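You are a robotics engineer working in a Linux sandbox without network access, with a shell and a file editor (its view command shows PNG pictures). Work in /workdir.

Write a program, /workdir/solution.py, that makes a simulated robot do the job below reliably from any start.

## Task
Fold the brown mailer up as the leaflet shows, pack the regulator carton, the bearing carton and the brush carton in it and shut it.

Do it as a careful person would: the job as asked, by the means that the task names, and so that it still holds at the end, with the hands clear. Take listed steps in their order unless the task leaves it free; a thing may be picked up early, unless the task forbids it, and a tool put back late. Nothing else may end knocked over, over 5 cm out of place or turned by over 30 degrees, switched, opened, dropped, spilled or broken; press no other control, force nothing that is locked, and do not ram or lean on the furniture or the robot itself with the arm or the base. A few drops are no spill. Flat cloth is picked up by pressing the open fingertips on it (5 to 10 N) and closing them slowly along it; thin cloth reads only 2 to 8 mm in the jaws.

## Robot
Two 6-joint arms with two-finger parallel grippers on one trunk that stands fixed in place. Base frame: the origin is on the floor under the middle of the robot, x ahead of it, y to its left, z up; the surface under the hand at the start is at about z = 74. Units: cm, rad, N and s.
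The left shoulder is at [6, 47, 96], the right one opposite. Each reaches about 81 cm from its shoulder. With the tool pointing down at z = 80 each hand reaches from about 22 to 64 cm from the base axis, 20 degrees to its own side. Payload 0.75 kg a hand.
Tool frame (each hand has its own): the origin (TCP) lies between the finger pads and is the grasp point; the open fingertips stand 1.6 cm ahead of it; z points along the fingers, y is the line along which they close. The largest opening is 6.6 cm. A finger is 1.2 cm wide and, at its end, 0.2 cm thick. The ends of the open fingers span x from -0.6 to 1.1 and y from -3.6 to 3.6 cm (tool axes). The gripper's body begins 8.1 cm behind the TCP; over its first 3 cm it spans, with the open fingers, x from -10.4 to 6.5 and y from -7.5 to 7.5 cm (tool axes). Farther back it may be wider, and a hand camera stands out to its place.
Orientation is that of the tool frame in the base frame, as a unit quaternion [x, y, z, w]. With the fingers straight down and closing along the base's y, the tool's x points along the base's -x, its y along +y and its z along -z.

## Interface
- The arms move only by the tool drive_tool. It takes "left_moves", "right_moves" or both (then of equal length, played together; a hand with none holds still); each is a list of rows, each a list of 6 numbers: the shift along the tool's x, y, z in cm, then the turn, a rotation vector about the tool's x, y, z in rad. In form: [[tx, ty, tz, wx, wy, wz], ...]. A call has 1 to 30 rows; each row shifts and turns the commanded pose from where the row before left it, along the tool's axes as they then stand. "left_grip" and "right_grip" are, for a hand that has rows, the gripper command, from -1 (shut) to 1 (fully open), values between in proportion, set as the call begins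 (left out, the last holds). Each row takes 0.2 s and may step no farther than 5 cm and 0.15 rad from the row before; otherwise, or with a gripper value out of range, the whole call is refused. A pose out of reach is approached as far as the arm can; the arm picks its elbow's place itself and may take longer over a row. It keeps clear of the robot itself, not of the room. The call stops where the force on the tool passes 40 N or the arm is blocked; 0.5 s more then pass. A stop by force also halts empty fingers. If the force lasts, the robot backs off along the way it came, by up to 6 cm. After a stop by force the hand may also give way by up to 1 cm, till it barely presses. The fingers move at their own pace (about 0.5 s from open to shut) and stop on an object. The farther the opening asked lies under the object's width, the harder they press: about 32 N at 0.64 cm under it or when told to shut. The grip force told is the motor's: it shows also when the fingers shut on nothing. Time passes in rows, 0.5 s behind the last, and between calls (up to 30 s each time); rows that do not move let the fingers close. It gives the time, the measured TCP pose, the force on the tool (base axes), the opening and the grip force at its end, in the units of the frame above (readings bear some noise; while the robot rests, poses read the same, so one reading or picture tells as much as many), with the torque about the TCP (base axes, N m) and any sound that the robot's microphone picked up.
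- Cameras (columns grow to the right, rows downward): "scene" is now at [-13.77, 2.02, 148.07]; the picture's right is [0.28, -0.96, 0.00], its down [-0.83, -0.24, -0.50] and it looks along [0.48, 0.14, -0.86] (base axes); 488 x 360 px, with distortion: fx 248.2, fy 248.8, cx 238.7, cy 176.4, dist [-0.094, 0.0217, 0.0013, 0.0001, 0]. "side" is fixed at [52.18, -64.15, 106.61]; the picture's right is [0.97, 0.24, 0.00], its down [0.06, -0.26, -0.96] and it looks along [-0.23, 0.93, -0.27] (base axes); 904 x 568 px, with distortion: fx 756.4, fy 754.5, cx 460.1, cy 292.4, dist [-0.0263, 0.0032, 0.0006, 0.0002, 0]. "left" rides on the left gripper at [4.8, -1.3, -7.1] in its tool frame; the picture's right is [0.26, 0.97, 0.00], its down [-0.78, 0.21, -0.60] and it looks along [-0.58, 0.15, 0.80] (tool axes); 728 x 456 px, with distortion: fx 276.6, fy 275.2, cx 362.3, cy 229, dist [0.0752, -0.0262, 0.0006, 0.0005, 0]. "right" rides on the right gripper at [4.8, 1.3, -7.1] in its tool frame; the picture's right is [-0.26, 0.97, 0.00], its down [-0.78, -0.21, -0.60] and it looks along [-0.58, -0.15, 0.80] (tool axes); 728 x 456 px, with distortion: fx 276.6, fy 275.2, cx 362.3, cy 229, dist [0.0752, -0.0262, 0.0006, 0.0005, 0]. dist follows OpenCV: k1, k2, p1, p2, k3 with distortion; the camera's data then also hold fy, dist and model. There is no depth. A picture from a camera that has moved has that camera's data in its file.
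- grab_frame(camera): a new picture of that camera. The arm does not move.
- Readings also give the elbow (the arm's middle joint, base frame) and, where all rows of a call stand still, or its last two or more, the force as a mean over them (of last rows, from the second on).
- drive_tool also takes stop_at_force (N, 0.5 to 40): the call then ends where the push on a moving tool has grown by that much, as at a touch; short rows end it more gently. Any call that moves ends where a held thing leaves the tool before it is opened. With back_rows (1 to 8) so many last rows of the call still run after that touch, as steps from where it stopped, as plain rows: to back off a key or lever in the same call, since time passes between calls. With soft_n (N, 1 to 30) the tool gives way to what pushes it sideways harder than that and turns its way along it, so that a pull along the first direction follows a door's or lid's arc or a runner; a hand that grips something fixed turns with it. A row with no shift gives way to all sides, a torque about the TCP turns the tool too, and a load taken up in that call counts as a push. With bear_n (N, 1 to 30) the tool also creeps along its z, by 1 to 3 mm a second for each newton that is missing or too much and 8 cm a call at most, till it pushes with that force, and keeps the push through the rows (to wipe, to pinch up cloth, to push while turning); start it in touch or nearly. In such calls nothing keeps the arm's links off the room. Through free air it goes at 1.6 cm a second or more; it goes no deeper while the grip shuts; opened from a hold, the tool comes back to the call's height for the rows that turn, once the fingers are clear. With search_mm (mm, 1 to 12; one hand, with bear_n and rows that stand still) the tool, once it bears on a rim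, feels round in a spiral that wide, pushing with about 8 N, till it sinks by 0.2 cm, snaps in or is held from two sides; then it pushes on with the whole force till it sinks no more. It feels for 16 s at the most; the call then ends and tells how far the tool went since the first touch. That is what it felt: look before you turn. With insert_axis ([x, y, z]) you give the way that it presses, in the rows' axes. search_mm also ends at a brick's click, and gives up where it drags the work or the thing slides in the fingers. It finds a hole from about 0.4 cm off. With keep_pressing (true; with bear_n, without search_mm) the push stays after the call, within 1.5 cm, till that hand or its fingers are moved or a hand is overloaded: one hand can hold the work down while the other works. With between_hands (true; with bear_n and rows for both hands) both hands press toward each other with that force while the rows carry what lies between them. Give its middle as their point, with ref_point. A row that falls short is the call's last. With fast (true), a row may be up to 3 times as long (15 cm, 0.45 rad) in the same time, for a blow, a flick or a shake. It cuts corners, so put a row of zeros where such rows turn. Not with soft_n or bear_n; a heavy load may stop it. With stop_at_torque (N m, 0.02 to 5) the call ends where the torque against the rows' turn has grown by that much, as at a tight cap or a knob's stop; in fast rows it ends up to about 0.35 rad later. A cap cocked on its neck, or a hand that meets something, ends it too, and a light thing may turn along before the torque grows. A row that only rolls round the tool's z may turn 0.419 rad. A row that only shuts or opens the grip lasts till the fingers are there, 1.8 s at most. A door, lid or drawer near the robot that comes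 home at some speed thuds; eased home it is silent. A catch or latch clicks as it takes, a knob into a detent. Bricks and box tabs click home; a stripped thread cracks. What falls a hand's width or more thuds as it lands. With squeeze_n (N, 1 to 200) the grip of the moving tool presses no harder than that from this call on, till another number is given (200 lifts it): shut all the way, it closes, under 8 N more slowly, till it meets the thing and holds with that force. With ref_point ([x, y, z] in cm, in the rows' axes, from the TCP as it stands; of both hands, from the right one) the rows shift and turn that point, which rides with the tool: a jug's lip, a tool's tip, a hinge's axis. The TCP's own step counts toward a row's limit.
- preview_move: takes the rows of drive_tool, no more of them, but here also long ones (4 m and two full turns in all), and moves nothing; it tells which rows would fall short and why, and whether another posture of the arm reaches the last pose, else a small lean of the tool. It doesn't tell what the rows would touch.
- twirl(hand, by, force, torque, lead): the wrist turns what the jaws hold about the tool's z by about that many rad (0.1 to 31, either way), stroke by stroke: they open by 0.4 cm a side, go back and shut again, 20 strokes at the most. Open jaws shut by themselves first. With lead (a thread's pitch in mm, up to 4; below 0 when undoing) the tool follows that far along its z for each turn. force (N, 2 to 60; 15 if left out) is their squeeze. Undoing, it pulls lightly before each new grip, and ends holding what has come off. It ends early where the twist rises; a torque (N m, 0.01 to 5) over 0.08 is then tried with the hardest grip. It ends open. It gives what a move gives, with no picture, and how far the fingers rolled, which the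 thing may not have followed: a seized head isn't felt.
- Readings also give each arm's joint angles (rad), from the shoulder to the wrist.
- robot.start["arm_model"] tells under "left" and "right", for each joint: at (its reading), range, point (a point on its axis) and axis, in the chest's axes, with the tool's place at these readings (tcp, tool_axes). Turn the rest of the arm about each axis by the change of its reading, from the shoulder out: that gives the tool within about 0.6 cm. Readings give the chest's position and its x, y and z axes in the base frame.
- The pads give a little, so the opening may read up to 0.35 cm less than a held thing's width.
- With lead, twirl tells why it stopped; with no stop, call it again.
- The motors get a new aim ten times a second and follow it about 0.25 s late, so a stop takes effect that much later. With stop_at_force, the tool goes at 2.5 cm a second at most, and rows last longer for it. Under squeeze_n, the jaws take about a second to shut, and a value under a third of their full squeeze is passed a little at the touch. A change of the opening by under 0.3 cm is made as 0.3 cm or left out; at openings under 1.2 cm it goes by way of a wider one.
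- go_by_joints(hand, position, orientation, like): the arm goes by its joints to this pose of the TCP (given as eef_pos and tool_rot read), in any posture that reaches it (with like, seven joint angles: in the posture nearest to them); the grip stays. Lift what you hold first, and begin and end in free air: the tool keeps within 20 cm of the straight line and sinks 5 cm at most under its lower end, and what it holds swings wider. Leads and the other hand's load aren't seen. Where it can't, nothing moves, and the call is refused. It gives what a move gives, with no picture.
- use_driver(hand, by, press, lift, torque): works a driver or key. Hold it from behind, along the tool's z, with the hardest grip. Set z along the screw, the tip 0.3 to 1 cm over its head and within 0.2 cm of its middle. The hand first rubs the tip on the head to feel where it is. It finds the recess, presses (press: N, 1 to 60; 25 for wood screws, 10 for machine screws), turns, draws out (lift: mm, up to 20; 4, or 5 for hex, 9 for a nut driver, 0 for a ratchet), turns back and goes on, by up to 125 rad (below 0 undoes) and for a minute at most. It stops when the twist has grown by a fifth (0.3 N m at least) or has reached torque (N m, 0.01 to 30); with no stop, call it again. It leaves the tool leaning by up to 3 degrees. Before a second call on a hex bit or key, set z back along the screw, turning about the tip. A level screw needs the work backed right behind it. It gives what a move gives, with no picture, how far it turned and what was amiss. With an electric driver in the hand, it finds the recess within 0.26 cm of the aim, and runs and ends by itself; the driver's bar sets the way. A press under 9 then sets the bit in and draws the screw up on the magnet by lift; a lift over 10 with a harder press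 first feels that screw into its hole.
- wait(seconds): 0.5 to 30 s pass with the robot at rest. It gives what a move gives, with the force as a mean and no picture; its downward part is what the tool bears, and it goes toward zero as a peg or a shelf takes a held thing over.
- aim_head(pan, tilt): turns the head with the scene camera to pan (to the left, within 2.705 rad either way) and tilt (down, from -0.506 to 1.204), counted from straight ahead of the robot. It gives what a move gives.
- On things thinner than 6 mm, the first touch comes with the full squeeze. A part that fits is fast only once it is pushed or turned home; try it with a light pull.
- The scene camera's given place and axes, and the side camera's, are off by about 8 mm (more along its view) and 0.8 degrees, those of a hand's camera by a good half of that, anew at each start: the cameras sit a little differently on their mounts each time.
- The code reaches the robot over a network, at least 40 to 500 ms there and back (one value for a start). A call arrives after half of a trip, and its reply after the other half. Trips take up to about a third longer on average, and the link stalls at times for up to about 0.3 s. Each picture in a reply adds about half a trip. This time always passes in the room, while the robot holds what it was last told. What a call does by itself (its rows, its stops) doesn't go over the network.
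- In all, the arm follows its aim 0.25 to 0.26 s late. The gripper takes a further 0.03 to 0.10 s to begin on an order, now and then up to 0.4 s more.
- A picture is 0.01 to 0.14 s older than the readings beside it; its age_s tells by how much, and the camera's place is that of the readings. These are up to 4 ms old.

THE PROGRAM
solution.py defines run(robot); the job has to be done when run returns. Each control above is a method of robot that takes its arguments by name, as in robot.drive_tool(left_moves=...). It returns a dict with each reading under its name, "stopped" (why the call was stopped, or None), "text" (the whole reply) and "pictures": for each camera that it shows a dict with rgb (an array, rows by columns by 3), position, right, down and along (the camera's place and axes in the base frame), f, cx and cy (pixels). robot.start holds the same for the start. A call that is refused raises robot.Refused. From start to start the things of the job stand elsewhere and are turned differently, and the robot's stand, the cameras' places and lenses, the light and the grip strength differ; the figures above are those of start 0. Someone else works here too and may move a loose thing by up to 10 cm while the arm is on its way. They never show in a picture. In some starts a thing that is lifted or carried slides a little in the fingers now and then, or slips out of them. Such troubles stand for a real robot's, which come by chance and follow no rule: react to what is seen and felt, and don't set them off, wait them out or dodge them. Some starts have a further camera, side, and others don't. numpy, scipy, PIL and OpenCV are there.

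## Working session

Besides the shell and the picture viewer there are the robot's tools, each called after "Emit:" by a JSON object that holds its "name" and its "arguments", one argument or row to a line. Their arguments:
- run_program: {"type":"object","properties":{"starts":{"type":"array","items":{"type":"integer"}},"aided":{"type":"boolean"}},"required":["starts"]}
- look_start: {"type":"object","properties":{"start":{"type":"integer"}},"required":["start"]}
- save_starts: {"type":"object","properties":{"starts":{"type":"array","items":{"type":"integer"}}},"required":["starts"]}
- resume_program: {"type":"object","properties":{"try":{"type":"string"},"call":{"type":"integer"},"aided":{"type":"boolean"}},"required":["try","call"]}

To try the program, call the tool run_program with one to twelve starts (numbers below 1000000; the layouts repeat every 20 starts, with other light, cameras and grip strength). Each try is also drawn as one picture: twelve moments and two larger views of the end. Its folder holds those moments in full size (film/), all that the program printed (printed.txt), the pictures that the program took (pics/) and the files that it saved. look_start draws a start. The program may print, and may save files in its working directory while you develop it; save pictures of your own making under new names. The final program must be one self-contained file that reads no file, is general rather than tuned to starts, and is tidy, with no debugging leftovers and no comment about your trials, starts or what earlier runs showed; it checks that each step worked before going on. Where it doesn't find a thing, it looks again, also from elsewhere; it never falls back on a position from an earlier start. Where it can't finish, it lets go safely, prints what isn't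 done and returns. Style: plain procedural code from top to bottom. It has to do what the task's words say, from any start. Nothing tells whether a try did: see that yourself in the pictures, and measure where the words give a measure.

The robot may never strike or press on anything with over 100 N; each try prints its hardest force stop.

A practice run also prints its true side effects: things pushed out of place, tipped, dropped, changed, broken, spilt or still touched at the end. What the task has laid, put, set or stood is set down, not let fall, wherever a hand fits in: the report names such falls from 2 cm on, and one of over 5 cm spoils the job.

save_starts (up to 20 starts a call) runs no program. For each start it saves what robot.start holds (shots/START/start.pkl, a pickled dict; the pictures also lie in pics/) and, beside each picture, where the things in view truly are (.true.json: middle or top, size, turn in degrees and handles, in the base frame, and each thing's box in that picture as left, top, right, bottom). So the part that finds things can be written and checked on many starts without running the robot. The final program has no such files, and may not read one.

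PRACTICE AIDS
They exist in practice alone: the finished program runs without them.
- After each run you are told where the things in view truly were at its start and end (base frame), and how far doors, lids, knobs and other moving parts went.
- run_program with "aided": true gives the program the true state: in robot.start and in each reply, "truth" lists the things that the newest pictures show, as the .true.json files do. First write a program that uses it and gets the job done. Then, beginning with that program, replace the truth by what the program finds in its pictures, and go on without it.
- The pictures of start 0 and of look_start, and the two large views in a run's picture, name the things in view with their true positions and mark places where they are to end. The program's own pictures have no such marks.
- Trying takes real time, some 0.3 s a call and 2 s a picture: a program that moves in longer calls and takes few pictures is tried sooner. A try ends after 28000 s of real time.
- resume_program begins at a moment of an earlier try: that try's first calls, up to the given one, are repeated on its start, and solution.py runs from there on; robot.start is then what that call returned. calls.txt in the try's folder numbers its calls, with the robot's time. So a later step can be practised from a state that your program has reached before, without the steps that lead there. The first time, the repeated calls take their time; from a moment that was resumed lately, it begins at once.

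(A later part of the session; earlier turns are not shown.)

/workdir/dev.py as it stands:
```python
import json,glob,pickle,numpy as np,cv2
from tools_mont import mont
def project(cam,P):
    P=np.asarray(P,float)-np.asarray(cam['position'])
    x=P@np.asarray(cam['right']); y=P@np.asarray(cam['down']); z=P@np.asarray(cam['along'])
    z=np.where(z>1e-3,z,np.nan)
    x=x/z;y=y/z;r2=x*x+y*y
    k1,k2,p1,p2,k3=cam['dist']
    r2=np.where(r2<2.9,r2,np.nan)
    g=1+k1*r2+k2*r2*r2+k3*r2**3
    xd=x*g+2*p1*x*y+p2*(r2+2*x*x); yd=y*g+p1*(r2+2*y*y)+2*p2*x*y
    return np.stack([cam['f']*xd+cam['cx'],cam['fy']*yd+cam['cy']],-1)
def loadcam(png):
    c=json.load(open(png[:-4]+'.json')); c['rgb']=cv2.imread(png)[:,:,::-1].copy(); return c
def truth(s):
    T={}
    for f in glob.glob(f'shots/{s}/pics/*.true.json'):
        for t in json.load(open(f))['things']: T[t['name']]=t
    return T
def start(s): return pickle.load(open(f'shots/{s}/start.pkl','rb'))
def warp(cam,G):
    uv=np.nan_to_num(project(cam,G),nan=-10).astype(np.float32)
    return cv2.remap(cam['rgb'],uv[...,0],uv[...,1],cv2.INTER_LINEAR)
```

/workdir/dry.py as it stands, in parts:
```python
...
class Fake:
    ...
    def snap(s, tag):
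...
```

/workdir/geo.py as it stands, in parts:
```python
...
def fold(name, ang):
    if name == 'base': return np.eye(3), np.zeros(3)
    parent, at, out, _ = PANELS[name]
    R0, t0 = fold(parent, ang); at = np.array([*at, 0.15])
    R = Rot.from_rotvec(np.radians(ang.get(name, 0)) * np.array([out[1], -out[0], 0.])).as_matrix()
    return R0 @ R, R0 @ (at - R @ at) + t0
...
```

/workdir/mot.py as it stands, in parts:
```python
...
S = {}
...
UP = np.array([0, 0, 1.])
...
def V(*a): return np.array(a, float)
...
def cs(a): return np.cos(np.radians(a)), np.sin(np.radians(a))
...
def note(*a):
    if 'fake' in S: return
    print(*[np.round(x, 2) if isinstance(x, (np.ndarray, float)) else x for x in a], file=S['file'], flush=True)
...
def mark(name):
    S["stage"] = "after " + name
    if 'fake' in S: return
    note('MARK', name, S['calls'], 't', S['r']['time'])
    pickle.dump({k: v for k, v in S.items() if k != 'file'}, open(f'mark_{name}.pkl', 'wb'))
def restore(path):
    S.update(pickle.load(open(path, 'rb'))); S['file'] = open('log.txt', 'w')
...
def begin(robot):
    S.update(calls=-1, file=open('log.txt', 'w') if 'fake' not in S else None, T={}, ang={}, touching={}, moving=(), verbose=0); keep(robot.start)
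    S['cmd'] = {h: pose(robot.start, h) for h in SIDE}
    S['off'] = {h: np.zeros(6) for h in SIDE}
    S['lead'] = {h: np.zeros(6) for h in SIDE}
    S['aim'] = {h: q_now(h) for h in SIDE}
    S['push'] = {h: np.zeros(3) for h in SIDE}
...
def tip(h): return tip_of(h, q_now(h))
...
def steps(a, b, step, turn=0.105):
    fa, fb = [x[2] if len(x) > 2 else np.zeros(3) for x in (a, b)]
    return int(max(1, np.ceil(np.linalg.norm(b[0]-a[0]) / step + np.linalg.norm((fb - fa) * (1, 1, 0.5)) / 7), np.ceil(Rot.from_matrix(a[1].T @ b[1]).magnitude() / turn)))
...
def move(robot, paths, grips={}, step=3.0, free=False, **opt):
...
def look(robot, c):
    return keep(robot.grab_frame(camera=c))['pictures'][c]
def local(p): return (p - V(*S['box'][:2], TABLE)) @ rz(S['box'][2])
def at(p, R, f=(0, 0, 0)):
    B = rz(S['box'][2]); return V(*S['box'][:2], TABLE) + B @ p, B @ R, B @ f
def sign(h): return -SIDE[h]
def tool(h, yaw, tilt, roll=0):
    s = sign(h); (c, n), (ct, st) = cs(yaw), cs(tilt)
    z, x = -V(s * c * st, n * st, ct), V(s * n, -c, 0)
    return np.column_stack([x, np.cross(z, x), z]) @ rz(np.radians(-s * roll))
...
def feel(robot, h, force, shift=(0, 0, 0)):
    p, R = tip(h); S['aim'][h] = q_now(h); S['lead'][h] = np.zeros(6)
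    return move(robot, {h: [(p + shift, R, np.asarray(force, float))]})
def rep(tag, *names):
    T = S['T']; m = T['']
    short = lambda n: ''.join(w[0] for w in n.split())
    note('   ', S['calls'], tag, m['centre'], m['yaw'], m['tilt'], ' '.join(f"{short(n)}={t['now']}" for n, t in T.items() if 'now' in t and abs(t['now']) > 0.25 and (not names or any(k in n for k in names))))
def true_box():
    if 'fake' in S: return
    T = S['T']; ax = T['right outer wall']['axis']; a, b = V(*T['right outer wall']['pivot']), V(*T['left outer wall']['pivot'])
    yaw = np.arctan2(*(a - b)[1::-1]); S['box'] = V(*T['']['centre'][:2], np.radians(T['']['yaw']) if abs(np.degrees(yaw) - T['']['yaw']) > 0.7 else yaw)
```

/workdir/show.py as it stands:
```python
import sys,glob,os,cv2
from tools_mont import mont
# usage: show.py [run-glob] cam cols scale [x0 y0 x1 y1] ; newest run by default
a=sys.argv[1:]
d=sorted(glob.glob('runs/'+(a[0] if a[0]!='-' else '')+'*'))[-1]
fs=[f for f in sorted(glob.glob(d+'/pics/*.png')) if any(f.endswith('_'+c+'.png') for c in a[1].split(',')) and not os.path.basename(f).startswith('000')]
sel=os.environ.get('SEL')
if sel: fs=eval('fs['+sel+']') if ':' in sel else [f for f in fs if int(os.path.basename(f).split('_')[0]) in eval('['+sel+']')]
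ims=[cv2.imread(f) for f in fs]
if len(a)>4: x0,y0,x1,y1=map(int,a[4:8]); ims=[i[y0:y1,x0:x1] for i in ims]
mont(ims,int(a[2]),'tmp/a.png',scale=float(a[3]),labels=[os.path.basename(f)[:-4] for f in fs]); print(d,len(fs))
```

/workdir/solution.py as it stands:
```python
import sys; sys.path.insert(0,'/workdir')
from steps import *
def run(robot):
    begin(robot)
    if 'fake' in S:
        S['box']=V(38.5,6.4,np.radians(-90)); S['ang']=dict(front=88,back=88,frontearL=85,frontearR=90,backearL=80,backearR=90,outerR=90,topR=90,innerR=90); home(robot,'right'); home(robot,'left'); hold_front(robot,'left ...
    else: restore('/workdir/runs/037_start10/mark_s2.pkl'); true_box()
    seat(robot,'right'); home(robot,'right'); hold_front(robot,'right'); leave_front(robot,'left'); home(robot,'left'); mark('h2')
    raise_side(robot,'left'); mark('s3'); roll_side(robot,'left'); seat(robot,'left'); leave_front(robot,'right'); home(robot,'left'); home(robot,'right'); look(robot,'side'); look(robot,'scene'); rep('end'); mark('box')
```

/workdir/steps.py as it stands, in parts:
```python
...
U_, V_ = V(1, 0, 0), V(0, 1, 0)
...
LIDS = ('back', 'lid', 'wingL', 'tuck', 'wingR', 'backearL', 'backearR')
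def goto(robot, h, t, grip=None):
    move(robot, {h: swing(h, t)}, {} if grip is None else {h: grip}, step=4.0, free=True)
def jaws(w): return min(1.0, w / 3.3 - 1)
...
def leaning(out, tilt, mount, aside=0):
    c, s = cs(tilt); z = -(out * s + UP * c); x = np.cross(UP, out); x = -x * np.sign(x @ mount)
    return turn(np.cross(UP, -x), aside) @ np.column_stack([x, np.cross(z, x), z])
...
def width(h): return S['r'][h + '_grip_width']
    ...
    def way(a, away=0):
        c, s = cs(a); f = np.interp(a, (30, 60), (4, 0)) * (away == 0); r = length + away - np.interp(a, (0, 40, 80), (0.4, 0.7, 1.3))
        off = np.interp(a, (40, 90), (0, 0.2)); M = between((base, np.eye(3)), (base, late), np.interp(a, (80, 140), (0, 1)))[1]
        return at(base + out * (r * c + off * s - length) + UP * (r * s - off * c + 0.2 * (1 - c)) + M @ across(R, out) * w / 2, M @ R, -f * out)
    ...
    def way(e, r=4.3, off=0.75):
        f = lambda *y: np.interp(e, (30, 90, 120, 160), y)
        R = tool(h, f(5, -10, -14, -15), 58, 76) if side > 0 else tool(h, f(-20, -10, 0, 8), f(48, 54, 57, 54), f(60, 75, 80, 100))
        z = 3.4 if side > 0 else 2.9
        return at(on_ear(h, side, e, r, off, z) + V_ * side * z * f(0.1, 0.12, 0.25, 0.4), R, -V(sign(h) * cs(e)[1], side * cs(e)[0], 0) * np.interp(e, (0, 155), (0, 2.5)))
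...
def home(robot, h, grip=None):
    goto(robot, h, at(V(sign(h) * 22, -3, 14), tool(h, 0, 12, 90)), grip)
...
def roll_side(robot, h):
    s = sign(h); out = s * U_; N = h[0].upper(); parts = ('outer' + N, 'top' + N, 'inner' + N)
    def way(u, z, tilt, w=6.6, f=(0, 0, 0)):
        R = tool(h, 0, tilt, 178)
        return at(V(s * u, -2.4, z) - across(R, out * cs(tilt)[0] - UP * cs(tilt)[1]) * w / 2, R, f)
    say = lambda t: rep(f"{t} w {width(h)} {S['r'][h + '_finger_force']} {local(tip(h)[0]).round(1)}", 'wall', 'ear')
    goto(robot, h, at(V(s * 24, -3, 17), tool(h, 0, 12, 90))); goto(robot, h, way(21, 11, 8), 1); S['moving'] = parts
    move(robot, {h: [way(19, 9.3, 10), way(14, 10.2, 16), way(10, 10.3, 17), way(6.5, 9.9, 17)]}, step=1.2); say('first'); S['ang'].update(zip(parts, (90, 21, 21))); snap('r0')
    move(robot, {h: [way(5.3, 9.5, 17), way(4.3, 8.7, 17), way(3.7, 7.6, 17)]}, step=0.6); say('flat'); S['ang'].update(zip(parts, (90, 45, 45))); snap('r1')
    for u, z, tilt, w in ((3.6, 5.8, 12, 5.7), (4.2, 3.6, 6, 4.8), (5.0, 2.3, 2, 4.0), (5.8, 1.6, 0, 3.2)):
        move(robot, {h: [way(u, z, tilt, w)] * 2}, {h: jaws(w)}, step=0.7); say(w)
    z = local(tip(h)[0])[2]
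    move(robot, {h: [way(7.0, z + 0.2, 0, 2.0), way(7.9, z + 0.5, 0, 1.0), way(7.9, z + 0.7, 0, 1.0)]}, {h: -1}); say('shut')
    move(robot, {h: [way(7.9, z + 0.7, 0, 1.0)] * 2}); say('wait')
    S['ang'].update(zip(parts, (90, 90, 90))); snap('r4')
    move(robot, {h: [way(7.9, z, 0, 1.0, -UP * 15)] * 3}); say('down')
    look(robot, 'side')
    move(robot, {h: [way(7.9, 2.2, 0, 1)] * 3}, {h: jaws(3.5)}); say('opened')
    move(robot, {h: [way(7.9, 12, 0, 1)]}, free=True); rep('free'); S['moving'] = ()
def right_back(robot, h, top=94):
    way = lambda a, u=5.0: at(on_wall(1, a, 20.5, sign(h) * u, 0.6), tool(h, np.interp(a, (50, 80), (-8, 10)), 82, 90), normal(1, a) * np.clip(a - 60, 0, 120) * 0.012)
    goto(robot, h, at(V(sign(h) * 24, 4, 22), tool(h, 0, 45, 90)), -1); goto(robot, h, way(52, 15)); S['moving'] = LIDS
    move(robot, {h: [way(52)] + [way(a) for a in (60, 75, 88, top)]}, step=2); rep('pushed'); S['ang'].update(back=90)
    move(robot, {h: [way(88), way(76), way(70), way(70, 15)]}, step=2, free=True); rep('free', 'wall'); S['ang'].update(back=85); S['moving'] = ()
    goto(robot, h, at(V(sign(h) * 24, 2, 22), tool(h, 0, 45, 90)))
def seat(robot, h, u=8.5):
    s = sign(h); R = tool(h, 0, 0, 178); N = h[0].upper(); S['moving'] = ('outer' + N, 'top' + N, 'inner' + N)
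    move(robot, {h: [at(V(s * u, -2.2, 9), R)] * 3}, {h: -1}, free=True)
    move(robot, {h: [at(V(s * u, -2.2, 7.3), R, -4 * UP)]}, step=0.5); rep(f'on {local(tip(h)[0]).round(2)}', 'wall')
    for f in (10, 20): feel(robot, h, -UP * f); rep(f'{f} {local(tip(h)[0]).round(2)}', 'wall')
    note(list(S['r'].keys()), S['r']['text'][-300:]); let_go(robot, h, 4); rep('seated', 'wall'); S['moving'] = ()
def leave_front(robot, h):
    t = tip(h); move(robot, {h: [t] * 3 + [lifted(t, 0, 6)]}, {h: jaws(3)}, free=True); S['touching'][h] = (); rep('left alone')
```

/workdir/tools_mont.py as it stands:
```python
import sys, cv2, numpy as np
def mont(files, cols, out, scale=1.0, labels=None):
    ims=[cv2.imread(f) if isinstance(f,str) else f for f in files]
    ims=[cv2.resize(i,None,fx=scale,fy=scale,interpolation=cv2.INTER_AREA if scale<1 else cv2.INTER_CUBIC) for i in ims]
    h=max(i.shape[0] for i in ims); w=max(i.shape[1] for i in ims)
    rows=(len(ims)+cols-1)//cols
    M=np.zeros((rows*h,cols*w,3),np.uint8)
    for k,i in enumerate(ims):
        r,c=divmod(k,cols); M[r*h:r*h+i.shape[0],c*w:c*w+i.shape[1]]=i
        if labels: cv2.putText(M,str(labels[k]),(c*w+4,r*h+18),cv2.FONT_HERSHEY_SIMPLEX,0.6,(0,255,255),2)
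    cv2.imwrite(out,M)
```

View /workdir/runs/038_start10/film.png

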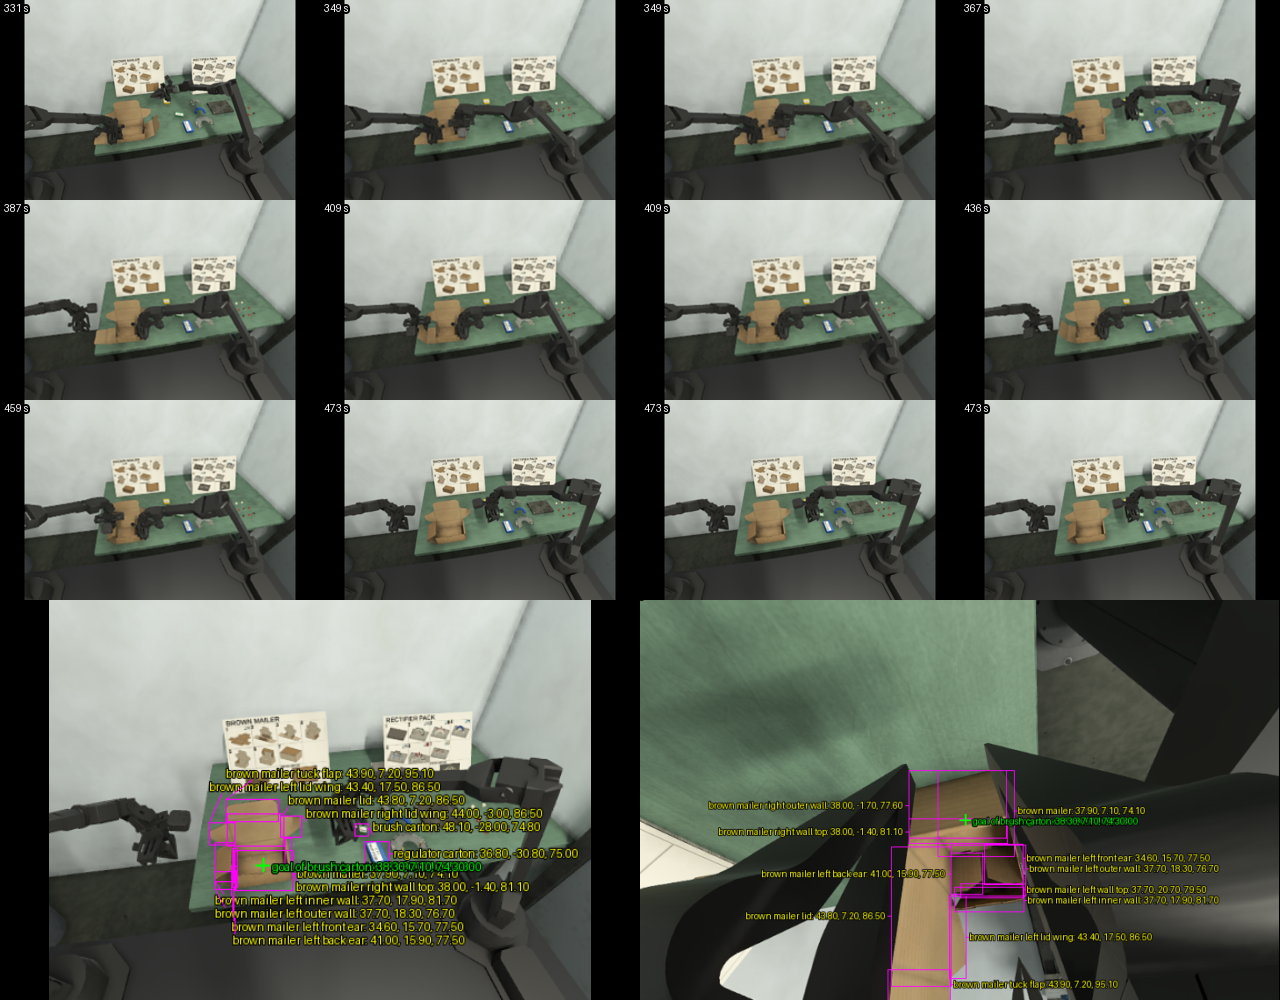

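```bash
cd /workdir && python - <<'E'
s=open('steps.py').read()
old=s[s.index("    move(robot, {h: [way(7.9, z, 0, 1.0, -UP * 15)] * 3}); say('down')"):s.index("def right_back")]
new='''    move(robot, {h: [way(7.9, z + 0.7, 0, 1.0)] * 3}, {h: -1}, squeeze_n=8); say('eased')
    for dz in (0.2, -0.3, -0.8):
        move(robot, {h: [way(7.9, z + dz, 0, 1.0, -UP * 8)]}, step=0.3); say('down')
        if 'click' in S['r']['text']: break
    move(robot, {h: [way(7.9, 2.2, 0, 1)] * 3}, {h: jaws(3.5)}, squeeze_n=200); say('opened')
    move(robot, {h: [way(7.9, 12, 0, 1)]}, free=True); rep('free'); S['moving'] = ()
'''
s=s.replace(old,new).replace("note(list(S['r'].keys()), S['r']['text'][-300:]); ","")
open('steps.py','w').write(s)
open('solution.py','w').write('''import sys; sys.path.insert(0,'/workdir')
from steps import *
def run(robot):
    begin(robot)
    restore('/workdir/runs/038_start10/mark_s3.pkl'); true_box()
    roll_side(robot,'left'); seat(robot,'left'); leave_front(robot,'right'); home(robot,'left'); home(robot,'right'); look(robot,'side'); look(robot,'scene'); rep('end'); mark('box')
''')
E
```

```text
(no output)
```

Emit:
{"name": "resume_program", "arguments": {
  "try": "runs/038_start10",
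  "call": 198,
  "aided": true
}}

```text
start 10: the program ran to its end; ended at 476 s after 27 calls; force stops 0; side effects: none; picture: runs/039_start10/film.png
truly, at the start (base frame, cm): brown mailer middle [35.5, 1.3, 74.1], turned -93.0 degrees; regulator carton middle [36.8, -30.8, 75.0], turned 1.0 degrees; brown mailer inside top [35.9, 1.3, 74.3], turned -93.0 degrees; bearing carton middle [62.8, -21.8, 74.8], turned 87.0 degrees; brush carton middle [48.1, -28.0, 74.8], turned 67.0 degrees; brown mailer front wall middle [26.4, 1.7, 74.1], turned to -0.0 degrees (shut 90.0, open 0.0); brown mailer back wall middle [44.6, 0.9, 74.1], turned to -0.0 degrees (shut 90.0, open 0.0); brown mailer right outer wall middle [34.9, -10.9, 74.1], turned to -0.0 degrees (shut 90.0, open 0.0); brown mailer left outer wall middle [36.0, 13.6, 74.1], turned to -0.0 degrees (shut 90.0, open 0.0); large heat sink middle [39.2, -43.3, 75.4], turned -84.0 degrees; brown mailer right front ear middle [26.0, -9.3, 74.1], turned to -0.0 degrees (shut 90.0, open 0.0); brown mailer right back ear middle [43.9, -10.1, 74.1], turned to 0.0 degrees (shut 90.0, open 0.0); brown mailer left front ear middle [27.0, 12.7, 74.1], turned to -0.0 degrees (shut 90.0, open 0.0); lead frame middle [49.9, -44.6, 74.4], turned -98.0 degrees; brown mailer left back ear middle [44.9, 11.9, 74.1], turned to 0.0 degrees (shut 90.0, open 0.0); brown mailer right wall top middle [34.8, -14.7, 74.1], turned to 0.0 degrees (shut 90.0, open 0.0)
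truly, at the end (base frame, cm): brown mailer middle [38.0, 7.2, 74.1], turned -90.0 degrees; regulator carton middle [36.8, -30.8, 75.0], turned 1.0 degrees; brown mailer inside top [38.4, 7.2, 74.3], turned -90.0 degrees; bearing carton middle [62.8, -21.8, 74.8], turned 87.0 degrees; brush carton middle [48.1, -28.0, 74.8], turned 67.0 degrees; brown mailer left lid wing middle [43.5, 17.4, 86.5], turned to 5.6 degrees (shut 90.0, open 0.0); brown mailer right lid wing middle [43.8, -3.1, 86.5], turned to -0.8 degrees (shut 90.0, open 0.0); brown mailer left wall top middle [38.0, 15.7, 81.1], turned to 79.8 degrees (shut 90.0, open 0.0); brown mailer right wall top middle [38.0, -1.3, 81.1], turned to 81.4 degrees (shut 90.0, open 0.0); brown mailer left outer wall middle [38.0, 16.0, 77.6], turned to 89.7 degrees (shut 90.0, open 0.0); brown mailer left front ear middle [34.9, 15.7, 77.5], turned to 89.5 degrees (shut 90.0, open 0.0); brown mailer left inner wall middle [38.0, 15.3, 77.8], turned to 99.5 degrees (shut 90.0, open 0.0); brown mailer right outer wall middle [38.0, -1.7, 77.6], turned to 89.7 degrees (shut 90.0, open 0.0); brown mailer left back ear middle [41.2, 15.7, 77.5], turned to 89.5 degrees (shut 90.0, open 0.0); brown mailer lid middle [43.8, 7.2, 86.5], turned to 0.9 degrees (shut 90.0, open 0.0); brown mailer tuck flap middle [43.8, 7.2, 95.1], turned to 0.4 degrees (shut 90.0, open 0.0)
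truly, parts that move: brown mailer front wall turns from 90 (shut) to 0 (open) degrees: -0 at the start, -0 to 90 on the way, 89.8 at the end; brown mailer back wall turns from 90 (shut) to 0 (open) degrees: -0 at the start, -0 to 89 on the way, 89 at the end; brown mailer right outer wall turns from 90 (shut) to 0 (open) degrees: -0 at the start, -0 to 90.4 on the way, 89.7 at the end; brown mailer left outer wall turns from 90 (shut) to 0 (open) degrees: -0 at the start, -0 to 90.4 on the way, 89.7 at the end; brown mailer right front ear turns from 90 (shut) to 0 (open) degrees: -0 at the start, -0 to -0 on the way, -0 at the end; brown mailer right back ear turns from 90 (shut) to 0 (open) degrees: 0 at the start, 0 to 0 on the way, 0 at the end; brown mailer left front ear turns from 90 (shut) to 0 (open) degrees: -0 at the start, -0 to 90 on the way, 89.5 at the end; brown mailer left back ear turns from 90 (shut) to 0 (open) degrees: 0 at the start, 0 to 90 on the way, 89.5 at the end
```

```bash
cd /workdir && cut -c1-200 runs/039_start10/log.txt && python show.py - side 1 2 250 100 600 420
```

```text
    201 first w 6.57 0.0 [-9.9 -2.3  9.2] [38.2, 7.0, 74.2] -91.0 0 fw=89.8 bw=88.1 row=89.6 low=89.9 rfe=89.5 rbe=89.5 lfe=89.5 lbe=89.5 rwt=81.3 lwt=15.1 liw=29.5 riw=98.0
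    202 flat w 6.57 0.0 [-7.  -2.   6.8] [38.2, 7.0, 74.1] -91.0 0 fw=89.7 bw=88.1 row=89.6 low=90.4 rfe=89.5 rbe=89.5 lfe=90.0 lbe=90.0 rwt=81.3 lwt=38.2 liw=52.2 riw=98.0
    203 5.7 w 5.67 0.7 [-6.5 -2.1  5.4] [38.2, 7.0, 74.2] -91.0 0 fw=89.7 bw=88.1 row=89.6 low=90.3 rfe=89.5 rbe=89.5 lfe=90.0 lbe=90.0 rwt=81.3 lwt=48.7 liw=62.4 riw=98.0
    204 4.8 w 4.79 0.6 [-6.6 -2.1  3.6] [38.2, 7.0, 74.1] -91.0 0 fw=89.7 bw=88.1 row=89.6 low=90.3 rfe=89.5 rbe=89.5 lfe=89.8 lbe=89.9 rwt=81.3 lwt=66.5 liw=67.2 riw=98.0
    205 4.0 w 3.85 2.8 [-7.  -2.2  2.5] [38.2, 7.0, 74.1] -91.0 0 fw=89.7 bw=88.2 row=89.6 low=88.9 rfe=89.5 rbe=89.5 lfe=89.4 lbe=89.4 rwt=81.3 lwt=76.8 liw=72.7 riw=98.0
    206 3.2 w 3.24 1.1 [-7.4 -2.2  1.9] [38.2, 7.0, 74.1] -92.0 0 fw=89.8 bw=88.2 row=89.6 low=88.7 rfe=89.5 rbe=89.5 lfe=89.4 lbe=89.4 rwt=81.3 lwt=82.5 liw=75.7 riw=98.0
    207 shut w 0.82 25.6 [-8.6 -2.6  2. ] [38.0, 7.1, 74.2] -90.0 0 fw=89.9 bw=88.2 row=89.6 low=90.0 rfe=89.5 rbe=89.5 lfe=89.6 lbe=89.6 rwt=81.3 lwt=69.2 liw=110.8 riw=98.0
    208 wait w 0.82 25.4 [-8.6 -2.6  2. ] [38.0, 7.2, 74.2] -90.0 0 fw=89.9 bw=88.2 row=89.6 low=90.0 rfe=89.5 rbe=89.5 lfe=89.6 lbe=89.6 rwt=81.3 lwt=69.2 liw=110.9 riw=98.0
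    209 eased w 0.89 9.8 [-8.6 -2.6  2. ] [38.0, 7.2, 74.2] -90.0 0 fw=89.9 bw=88.2 row=89.6 low=90.0 rfe=89.5 rbe=89.5 lfe=89.6 lbe=89.6 rwt=81.3 lwt=69.2 liw=110.8 riw=98.0
    210 down w 0.92 9.8 [-8.6 -2.6  1.9] [38.0, 7.2, 74.1] -90.0 0 fw=89.9 bw=88.2 row=89.6 low=90.0 rfe=89.5 rbe=89.5 lfe=89.6 lbe=89.6 rwt=81.3 lwt=73.2 liw=107.0 riw=98.0
    211 down w 0.92 8.2 [-8.6 -2.5  1.3] [38.0, 7.2, 74.1] -90.0 0 fw=89.9 bw=88.2 row=89.6 low=90.0 rfe=89.5 rbe=89.5 lfe=89.6 lbe=89.6 rwt=81.3 lwt=75.4 liw=104.8 riw=98.0
    212 down w 0.92 8.2 [-8.6 -2.5  0.8] [38.0, 7.2, 74.1] -90.0 0 fw=89.9 bw=88.2 row=89.6 low=90.0 rfe=89.5 rbe=89.5 lfe=89.6 lbe=89.6 rwt=81.3 lwt=77.6 liw=102.7 riw=98.0
    213 opened w 3.51 0.1 [-8.8 -2.6  1.6] [38.0, 7.2, 74.1] -90.0 0 fw=89.9 bw=88.2 row=89.6 low=89.7 rfe=89.5 rbe=89.5 lfe=89.5 lbe=89.5 rwt=81.3 lwt=77.1 liw=102.1 riw=98.0
    214 free [38.0, 7.2, 74.1] -90.0 0 fw=89.9 bw=88.2 row=89.6 low=89.7 rfe=89.5 rbe=89.5 lfe=89.5 lbe=89.5 rwt=81.4 llw=5.6 l=0.9 tf=0.5 lwt=77.1 liw=102.1 rlw=-0.8 riw=98.0
216 l aim [-8.5 -2.2  7.3] err [-0.11 -0.11  0.07] F [-1. -1. 11.] w 0.0 heard: click, click
    216 on [-8.61 -2.31  7.37] [38.0, 7.2, 74.1] -90.0 0 fw=89.8 bw=88.2 row=89.6 low=90.4 rwt=81.4 lwt=79.8 liw=99.5 riw=98.0
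    217 10 [-8.68 -2.33  7.37] [38.0, 7.2, 74.2] -90.0 0 fw=89.8 bw=88.2 row=89.7 low=89.7 rwt=81.4 lwt=79.8 liw=99.5 riw=98.0
    218 20 [-8.69 -2.34  7.37] [38.0, 7.2, 74.1] -90.0 0 fw=89.8 bw=88.2 row=89.7 low=89.7 rwt=81.4 lwt=79.8 liw=99.5 riw=98.0
    219 seated [38.0, 7.2, 74.2] -90.0 0 fw=89.8 bw=88.2 row=89.7 low=89.7 rwt=81.4 lwt=79.8 liw=99.5 riw=98.0
    220 left alone [38.0, 7.2, 74.1] -90.0 0 fw=89.8 bw=88.2 row=89.7 low=89.7 rfe=89.5 rbe=89.5 lfe=89.5 lbe=89.5 rwt=81.4 llw=5.6 l=0.9 tf=0.5 lwt=79.8 liw=99.5 rlw=-0.8 riw=98.0
    225 end [38.0, 7.2, 74.1] -90.0 0 fw=89.8 bw=89.0 row=89.7 low=89.7 rfe=89.5 rbe=89.5 lfe=89.5 lbe=89.5 rwt=81.4 llw=5.6 l=0.9 tf=0.4 lwt=79.8 liw=99.5 rlw=-0.8 riw=98.0
MARK box 225 t 475.9
runs/039_start10 1
```

View /workdir/tmp/a.png

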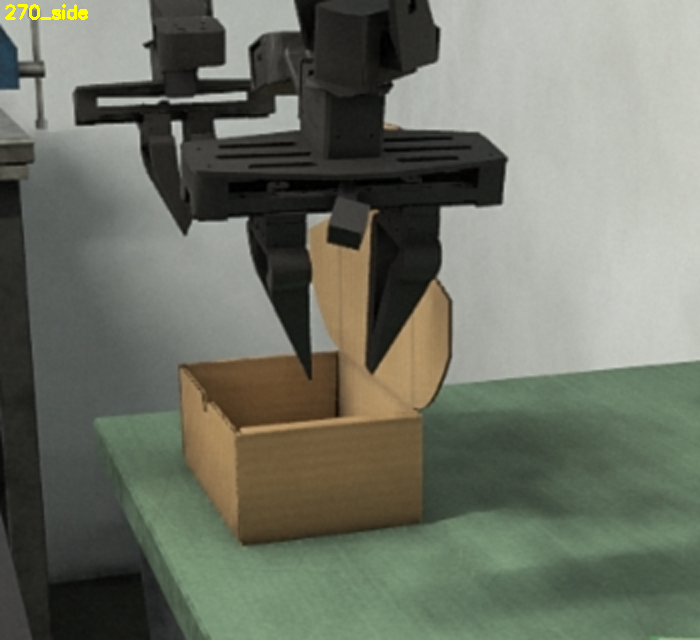

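```bash
cd /workdir
cat >> steps.py <<'E'
def on(name, p, R, f=(0, 0, 0), **ang):
    M, t = fold(name, {'back': 89, **ang}); return at(M @ p + t, M @ R, f)
def on_tuck(h, t, u=4.5, f=(0, 0, 0)):
    return on('tuck', V(sign(h) * u, 26.7, 0.15), leaning(sign(h) * U_, 90, V_), f, tuck=t)
def beside(robot, h, grip=None):
    goto(robot, h, at(V(sign(h) * 22, 2, 19), tool(h, 0, 50, 90)), grip)
def take_tuck(robot, h, t):
    beside(robot, h, 1); goto(robot, h, on_tuck(h, t, 16)); S['moving'] = LIDS
    move(robot, {h: [on_tuck(h, t)]}, free=True); move(robot, {h: [on_tuck(h, t)] * 5}, {h: -1}); rep(f'tuck {width(h)}', 'lid', 'tuck')
def crease_tuck(robot, h):
    for part in ((15, 30, 45), (60, 75, 90), (100, 112), (90, 70, 45)):
        move(robot, {h: [on_tuck(h, t, f=-6 * UP) for t in part]}, step=1); rep(part[-1], 'lid', 'tuck'); S['ang']['tuck'] = part[-1]; snap(f't{part[-1]}')
def leave_tuck(robot, h, t):
    move(robot, {h: [on_tuck(h, t)] * 3 + [on_tuck(h, t, 17)]}, {h: jaws(4)}, free=True); rep('left tuck', 'lid', 'tuck')
def fold_wing(robot, h, lasts=(1.9,)):
    s = sign(h); N = 'wing' + h[0].upper(); R = leaning(s * U_, 90, V_); S['moving'] = (N,)
    def way(a, w=6.6, d=4.7, off=0.3):
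        c, n = cs(a); return on('lid', V(s * (7.7 + d * c + off * n), 19.0, 0.15 + d * n - off * c - w / 2), R)
    say = lambda t: rep(f"{t} w {width(h)} {S['r'][h + '_finger_force']} {local(tip(h)[0]).round(1)}", 'lid', 'tuck')
    goto(robot, h, way(-10, d=12), 1); move(robot, {h: [way(-22)]}, free=True); snap('w0')
    for part in ((-10, 0, 15, 30), (45, 60, 75), (90, 105, 118)):
        move(robot, {h: [way(a) for a in part]}, step=0.8); say(part[-1]); S['ang'][N] = part[-1]
    snap('w1')
    for a, w in ((122, 4.9), (135, 3.9), (147, 3.0)):
        move(robot, {h: [way(a, w)] * 2}, {h: jaws(w)}, step=0.7); say(a)
    for w in lasts:
        end = on('lid', V(s * 3.2, 19.0, w / 2), R)
        move(robot, {h: [end] * 3}, {h: jaws(w)}); say('squeezed'); S['ang'][N] = 160; snap('w2')
        move(robot, {h: [way(135), way(110), way(90), way(75)]}, {h: 1}, step=1); say('back')
        if w != lasts[-1]: move(robot, {h: [way(90), way(105), way(118), way(130)]}, step=1)
    move(robot, {h: [way(20, d=12)]}, free=True); S['ang'][N] = 92; S['moving'] = ()
E
cat > solution.py <<'E'
import sys; sys.path.insert(0,'/workdir')
from steps import *
def run(robot):
    begin(robot)
    if 'fake' in S:
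        S['box']=V(38.5,6.4,np.radians(-90)); S['ang']=dict(front=90,back=89,frontearL=90,frontearR=90,backearL=90,backearR=90,outerR=90,topR=90,innerR=90,outerL=90,topL=90,innerL=90); home(robot,'right'); home(robot,'left')
    else: restore('/workdir/runs/039_start10/mark_box.pkl'); true_box()
    take_tuck(robot,'left',0); crease_tuck(robot,'left'); mark('t')
    beside(robot,'right'); fold_wing(robot,'right',(2.7,2.2,1.8)); look(robot,'side'); mark('w1')
    take_tuck(robot,'right',45); leave_tuck(robot,'left',45); feel(robot,'right',-6*UP); fold_wing(robot,'left',(1.9,)); leave_tuck(robot,'right',45); look(robot,'side'); rep('end'); mark('w2')
E
python dry.py 10 t112 w0 w2
```

```text
   call 1 None {'hands': 0.8}
   call 2 None {'lf:tuck': 0.4}
[('run', 8), ('crease_tuck', 232)] left cannot reach [42.7 10.9 94.6] [ 0. -1.  0.] [ 0.37705243  0.55839764  1.91950898  1.87317003  1.34199638 -3.10632539]
time 19 calls 6
```

```bash
cd /workdir && sed -i "s/leaning(sign(h) \* U_, 90, V_), f, tuck=t)/leaning(sign(h) * U_, 90, -V_), f, tuck=t)/" steps.py && python - <<'E'
s=open('/workdir/steps.py').read()
s=s.replace("beside(robot, h, 1); goto(robot, h, on_tuck(h, t, 16)); S['moving'] = LIDS","goto(robot, h, at(V(sign(h) * 24, 2, 21), tool(h, 0, 40, 0)), 1); goto(robot, h, on_tuck(h, t, 16)); S['moving'] = LIDS")
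open('/workdir/steps.py','w').write(s)
E
python dry.py 10 t112 w0 w2
```

```text
   call 1 None {'hands': 0.8}
   call 2 None {'lf:tuck': 0.4}
   snap t45 {'lf:tuck': -0.1}
   snap t90 {'lf:tuck': -0.1, 'lf:wingL': 0.4, 'lb:wingL': 0.3}
   snap t112 {'lf:lid': 0.5, 'lf:tuck': -0.1, 'lf:wingL': -0.1, 'lb:wingL': 0.2}
   snap t45 {'lf:tuck': -0.1}
   snap w0 {'lf:tuck': -0.1, 'rf:wingR': 0.9}
   snap w1 {'lf:tuck': -0.1, 'rf:wingR': 0.1}
   call 17 after t {'rf:lid': 0.6}
   call 18 after t {'rf:lid': 0.2}
   call 19 after t {'rf:lid': -0.1}
   call 20 after t {'rf:lid': 0.0}
   snap w2 {'lf:tuck': -0.1, 'rf:lid': 0.0, 'rf:wingR': 0.1}
   call 23 after t {'rf:lid': -0.0}
   snap w2 {'lf:tuck': -0.1, 'rf:lid': -0.0, 'rf:wingR': 0.1}
   call 26 after t {'rf:lid': -0.0}
   snap w2 {'lf:tuck': -0.1, 'rf:lid': -0.0, 'rf:wingR': -0.1}
   snap w0 {'lf:wingL': 0.9, 'rf:tuck': -0.1, 'rf:wingR': 1.0}
   snap w1 {'lf:wingL': 0.1, 'rf:tuck': -0.1, 'rf:wingR': 1.0}
   call 42 after w1 {'lf:lid': 0.6}
   call 43 after w1 {'lf:lid': 0.2}
   call 44 after w1 {'lf:lid': -0.1}
   call 45 after w1 {'lf:lid': 0.0}
   snap w2 {'lf:lid': 0.0, 'lf:wingL': -0.0, 'rf:tuck': -0.1, 'rf:wingR': 1.0}
   call 48 after w1 {'rf:wingR': 0.2}
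time 111 calls 49
```

Emit:
{"name": "resume_program", "arguments": {
  "try": "runs/039_start10",
  "call": 225,
  "aided": true
}}

```text
start 10: the program ran to its end; ended at 572 s after 47 calls; force stops 0; side effects: none; picture: runs/040_start10/film.png
truly, at the start (base frame, cm): brown mailer middle [35.5, 1.3, 74.1], turned -93.0 degrees; regulator carton middle [36.8, -30.8, 75.0], turned 1.0 degrees; brown mailer inside top [35.9, 1.3, 74.3], turned -93.0 degrees; bearing carton middle [62.8, -21.8, 74.8], turned 87.0 degrees; brush carton middle [48.1, -28.0, 74.8], turned 67.0 degrees; brown mailer front wall middle [26.4, 1.7, 74.1], turned to -0.0 degrees (shut 90.0, open 0.0); brown mailer back wall middle [44.6, 0.9, 74.1], turned to -0.0 degrees (shut 90.0, open 0.0); brown mailer right outer wall middle [34.9, -10.9, 74.1], turned to -0.0 degrees (shut 90.0, open 0.0); brown mailer left outer wall middle [36.0, 13.6, 74.1], turned to -0.0 degrees (shut 90.0, open 0.0); large heat sink middle [39.2, -43.3, 75.4], turned -84.0 degrees; brown mailer right front ear middle [26.0, -9.3, 74.1], turned to -0.0 degrees (shut 90.0, open 0.0); brown mailer right back ear middle [43.9, -10.1, 74.1], turned to 0.0 degrees (shut 90.0, open 0.0); brown mailer left front ear middle [27.0, 12.7, 74.1], turned to -0.0 degrees (shut 90.0, open 0.0); lead frame middle [49.9, -44.6, 74.4], turned -98.0 degrees; brown mailer left back ear middle [44.9, 11.9, 74.1], turned to 0.0 degrees (shut 90.0, open 0.0); brown mailer right wall top middle [34.8, -14.7, 74.1], turned to 0.0 degrees (shut 90.0, open 0.0)
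truly, at the end (base frame, cm): brown mailer middle [38.3, 7.2, 74.1], turned -90.0 degrees; regulator carton middle [36.8, -30.8, 75.0], turned 1.0 degrees; brown mailer inside top [38.7, 7.2, 74.3], turned -90.0 degrees; bearing carton middle [62.8, -21.8, 74.8], turned 87.0 degrees; brush carton middle [48.1, -28.0, 74.8], turned 67.0 degrees; brown mailer left lid wing middle [41.3, 15.3, 86.5], turned to 82.7 degrees (shut 90.0, open 0.0); brown mailer right lid wing middle [41.4, -0.5, 86.5], turned to 89.3 degrees (shut 90.0, open 0.0); brown mailer left wall top middle [38.3, 15.7, 81.1], turned to 79.7 degrees (shut 90.0, open 0.0); brown mailer left back ear middle [41.4, 15.7, 77.4], turned to 89.5 degrees (shut 90.0, open 0.0); brown mailer left outer wall middle [38.3, 16.1, 77.6], turned to 89.7 degrees (shut 90.0, open 0.0); brown mailer right wall top middle [38.4, -1.3, 81.1], turned to 81.4 degrees (shut 90.0, open 0.0); brown mailer left inner wall middle [38.3, 15.4, 77.8], turned to 99.6 degrees (shut 90.0, open 0.0); brown mailer left front ear middle [35.1, 15.7, 77.5], turned to 89.5 degrees (shut 90.0, open 0.0); brown mailer tuck flap middle [41.7, 7.2, 94.2], turned to 46.1 degrees (shut 90.0, open 0.0); brown mailer right outer wall middle [38.4, -1.6, 77.6], turned to 89.7 degrees (shut 90.0, open 0.0); brown mailer right inner wall middle [38.4, -0.9, 77.8], turned to 97.9 degrees (shut 90.0, open 0.0)
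truly, parts that move: brown mailer front wall turns from 90 (shut) to 0 (open) degrees: -0 at the start, -0 to 90 on the way, 89.9 at the end; brown mailer back wall turns from 90 (shut) to 0 (open) degrees: -0 at the start, -0 to 90.8 on the way, 90.5 at the end; brown mailer right outer wall turns from 90 (shut) to 0 (open) degrees: -0 at the start, -0 to 89.7 on the way, 89.7 at the end; brown mailer left outer wall turns from 90 (shut) to 0 (open) degrees: -0 at the start, -0 to 90.4 on the way, 89.7 at the end; brown mailer right front ear turns from 90 (shut) to 0 (open) degrees: -0 at the start, -0 to 89.5 on the way, 89.5 at the end; brown mailer right back ear turns from 90 (shut) to 0 (open) degrees: 0 at the start, 0 to 0 on the way, 0 at the end; brown mailer left front ear turns from 90 (shut) to 0 (open) degrees: -0 at the start, -0 to 90 on the way, 89.5 at the end; brown mailer left back ear turns from 90 (shut) to 0 (open) degrees: 0 at the start, 0 to 90 on the way, 89.5 at the end
```

```bash
cd /workdir && cut -c1-200 runs/040_start10/log.txt && python show.py - side 2 1.6 250 100 600 420
```

```text
    229 tuck 0.2 [38.3, 7.1, 74.2] -90.0 1 llw=5.6 rlw=-0.8
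    230 45 [38.3, 7.2, 74.2] -91.0 0 llw=5.6 l=6.7 tf=35.8 rlw=-0.8
    231 90 [38.4, 7.2, 74.2] -91.0 0 llw=3.8 l=7.3 tf=83.3 rlw=-0.8
    232 112 [38.4, 7.2, 74.2] -91.0 1 llw=-11.1 l=7.4 tf=105.8 rlw=-0.8
    233 45 [38.4, 7.2, 74.1] -91.0 0 llw=0.6 l=4.6 tf=41.4 rlw=-0.8
MARK t 233 t 497.0
    237 30 w 6.55 0.0 [12.5  7.8 12.7] [38.3, 7.2, 74.1] -91.0 0 llw=0.7 l=3.0 tf=41.8 rlw=17.2
    238 75 w 6.58 0.0 [ 9.8  5.7 12.8] [38.2, 7.3, 74.1] -91.0 0 llw=0.7 l=2.1 tf=42.4 rlw=62.0
    239 118 w 6.6 0.0 [ 6.2  5.7 13.3] [38.2, 7.4, 74.1] -91.0 0 llw=0.7 l=1.5 tf=42.9 rlw=120.2
    240 122 w 4.9 0.2 [ 5.8  4.8 12.7] [38.4, 7.4, 74.1] -91.0 0 llw=0.7 l=1.8 tf=42.6 rlw=121.7
    241 135 w 3.92 0.7 [ 4.6  4.8 13.2] [38.5, 7.4, 74.2] -90.0 0 llw=0.7 l=1.8 tf=42.7 rlw=138.6
    242 147 w 3.01 0.0 [ 3.9  5.1 13.4] [38.5, 7.4, 74.1] -90.0 0 llw=0.7 l=1.8 tf=42.6 rlw=150.6
    243 squeezed w 2.75 0.6 [ 3.2  5.  13.3] [38.5, 7.4, 74.1] -90.0 0 llw=0.7 l=1.8 tf=42.6 rlw=155.3
    244 back w 6.6 0.0 [ 9.2  4.6 12.8] [38.5, 7.4, 74.2] -90.0 0 llw=0.7 l=1.9 tf=42.5 rlw=82.1
    246 squeezed w 2.23 0.6 [ 3.3  5.3 13.2] [38.6, 7.4, 74.1] -90.0 0 llw=0.7 l=2.1 tf=42.4 rlw=159.5
    247 back w 6.6 0.1 [ 9.1  4.7 12.8] [38.6, 7.4, 74.2] -90.0 0 llw=0.7 l=2.1 tf=42.4 rlw=86.2
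    249 squeezed w 1.84 0.0 [ 3.2  5.4 13.2] [38.7, 7.4, 74.2] -90.0 0 llw=0.7 l=2.4 tf=42.0 rlw=163.3
    250 back w 6.6 0.0 [ 9.2  4.6 12.9] [38.7, 7.4, 74.2] -90.0 0 llw=0.7 l=2.4 tf=42.0 rlw=89.4
MARK w1 252 t 528.4
    256 tuck 0.2 [38.6, 7.0, 74.3] -89.0 1 llw=0.7 l=1.6 tf=42.1 rlw=89.3
    257 left tuck [38.6, 7.1, 74.3] -89.0 1 llw=0.7 l=1.4 tf=42.1 rlw=89.3
    262 30 w 6.58 0.0 [-12.4   7.4  13.4] [38.4, 7.2, 74.2] -90.0 0 llw=28.5 l=-0.7 tf=45.6 rlw=89.3
    263 75 w 6.6 0.0 [-9.9  5.1 13.3] [38.4, 7.2, 74.2] -90.0 0 llw=66.8 l=-0.7 tf=45.6 rlw=89.3
    264 118 w 6.6 0.0 [-6.   5.2 13.5] [38.4, 7.2, 74.2] -90.0 0 llw=112.9 l=-0.7 tf=45.7 rlw=89.3
    265 122 w 4.9 0.1 [-6.   4.6 13.3] [38.5, 7.3, 74.2] -91.0 1 llw=114.6 l=0.5 tf=45.4 rlw=89.3
    266 135 w 3.9 0.2 [-5.1  4.8 13.5] [38.5, 7.3, 74.2] -91.0 0 llw=129.2 tf=45.7 rlw=89.3
    267 147 w 2.83 0.7 [-4.3  5.  13.7] [38.4, 7.2, 74.2] -90.0 0 llw=143.3 l=-0.8 tf=46.0 rlw=89.3
    268 squeezed w 1.73 0.3 [-3.5  5.4 13.6] [38.3, 7.2, 74.2] -90.0 0 llw=161.4 l=-1.0 tf=46.1 rlw=89.3
    269 back w 6.58 0.1 [-9.5  4.8 13.5] [38.3, 7.2, 74.2] -90.0 0 llw=82.7 l=-0.8 tf=46.1 rlw=89.3
    271 left tuck [38.3, 7.2, 74.1] -90.0 0 llw=82.7 l=-0.8 tf=46.1 rlw=89.3
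    272 end [38.3, 7.2, 74.1] -90.0 0 fw=89.9 bw=90.5 row=89.7 low=89.7 rfe=89.5 rbe=89.5 lfe=89.5 lbe=89.5 rwt=81.4 llw=82.7 l=-0.8 tf=46.1 lwt=79.7 liw=99.6 rlw=89.3 riw=97.9
MARK w2 272 t 571.6
runs/040_start10 2
```

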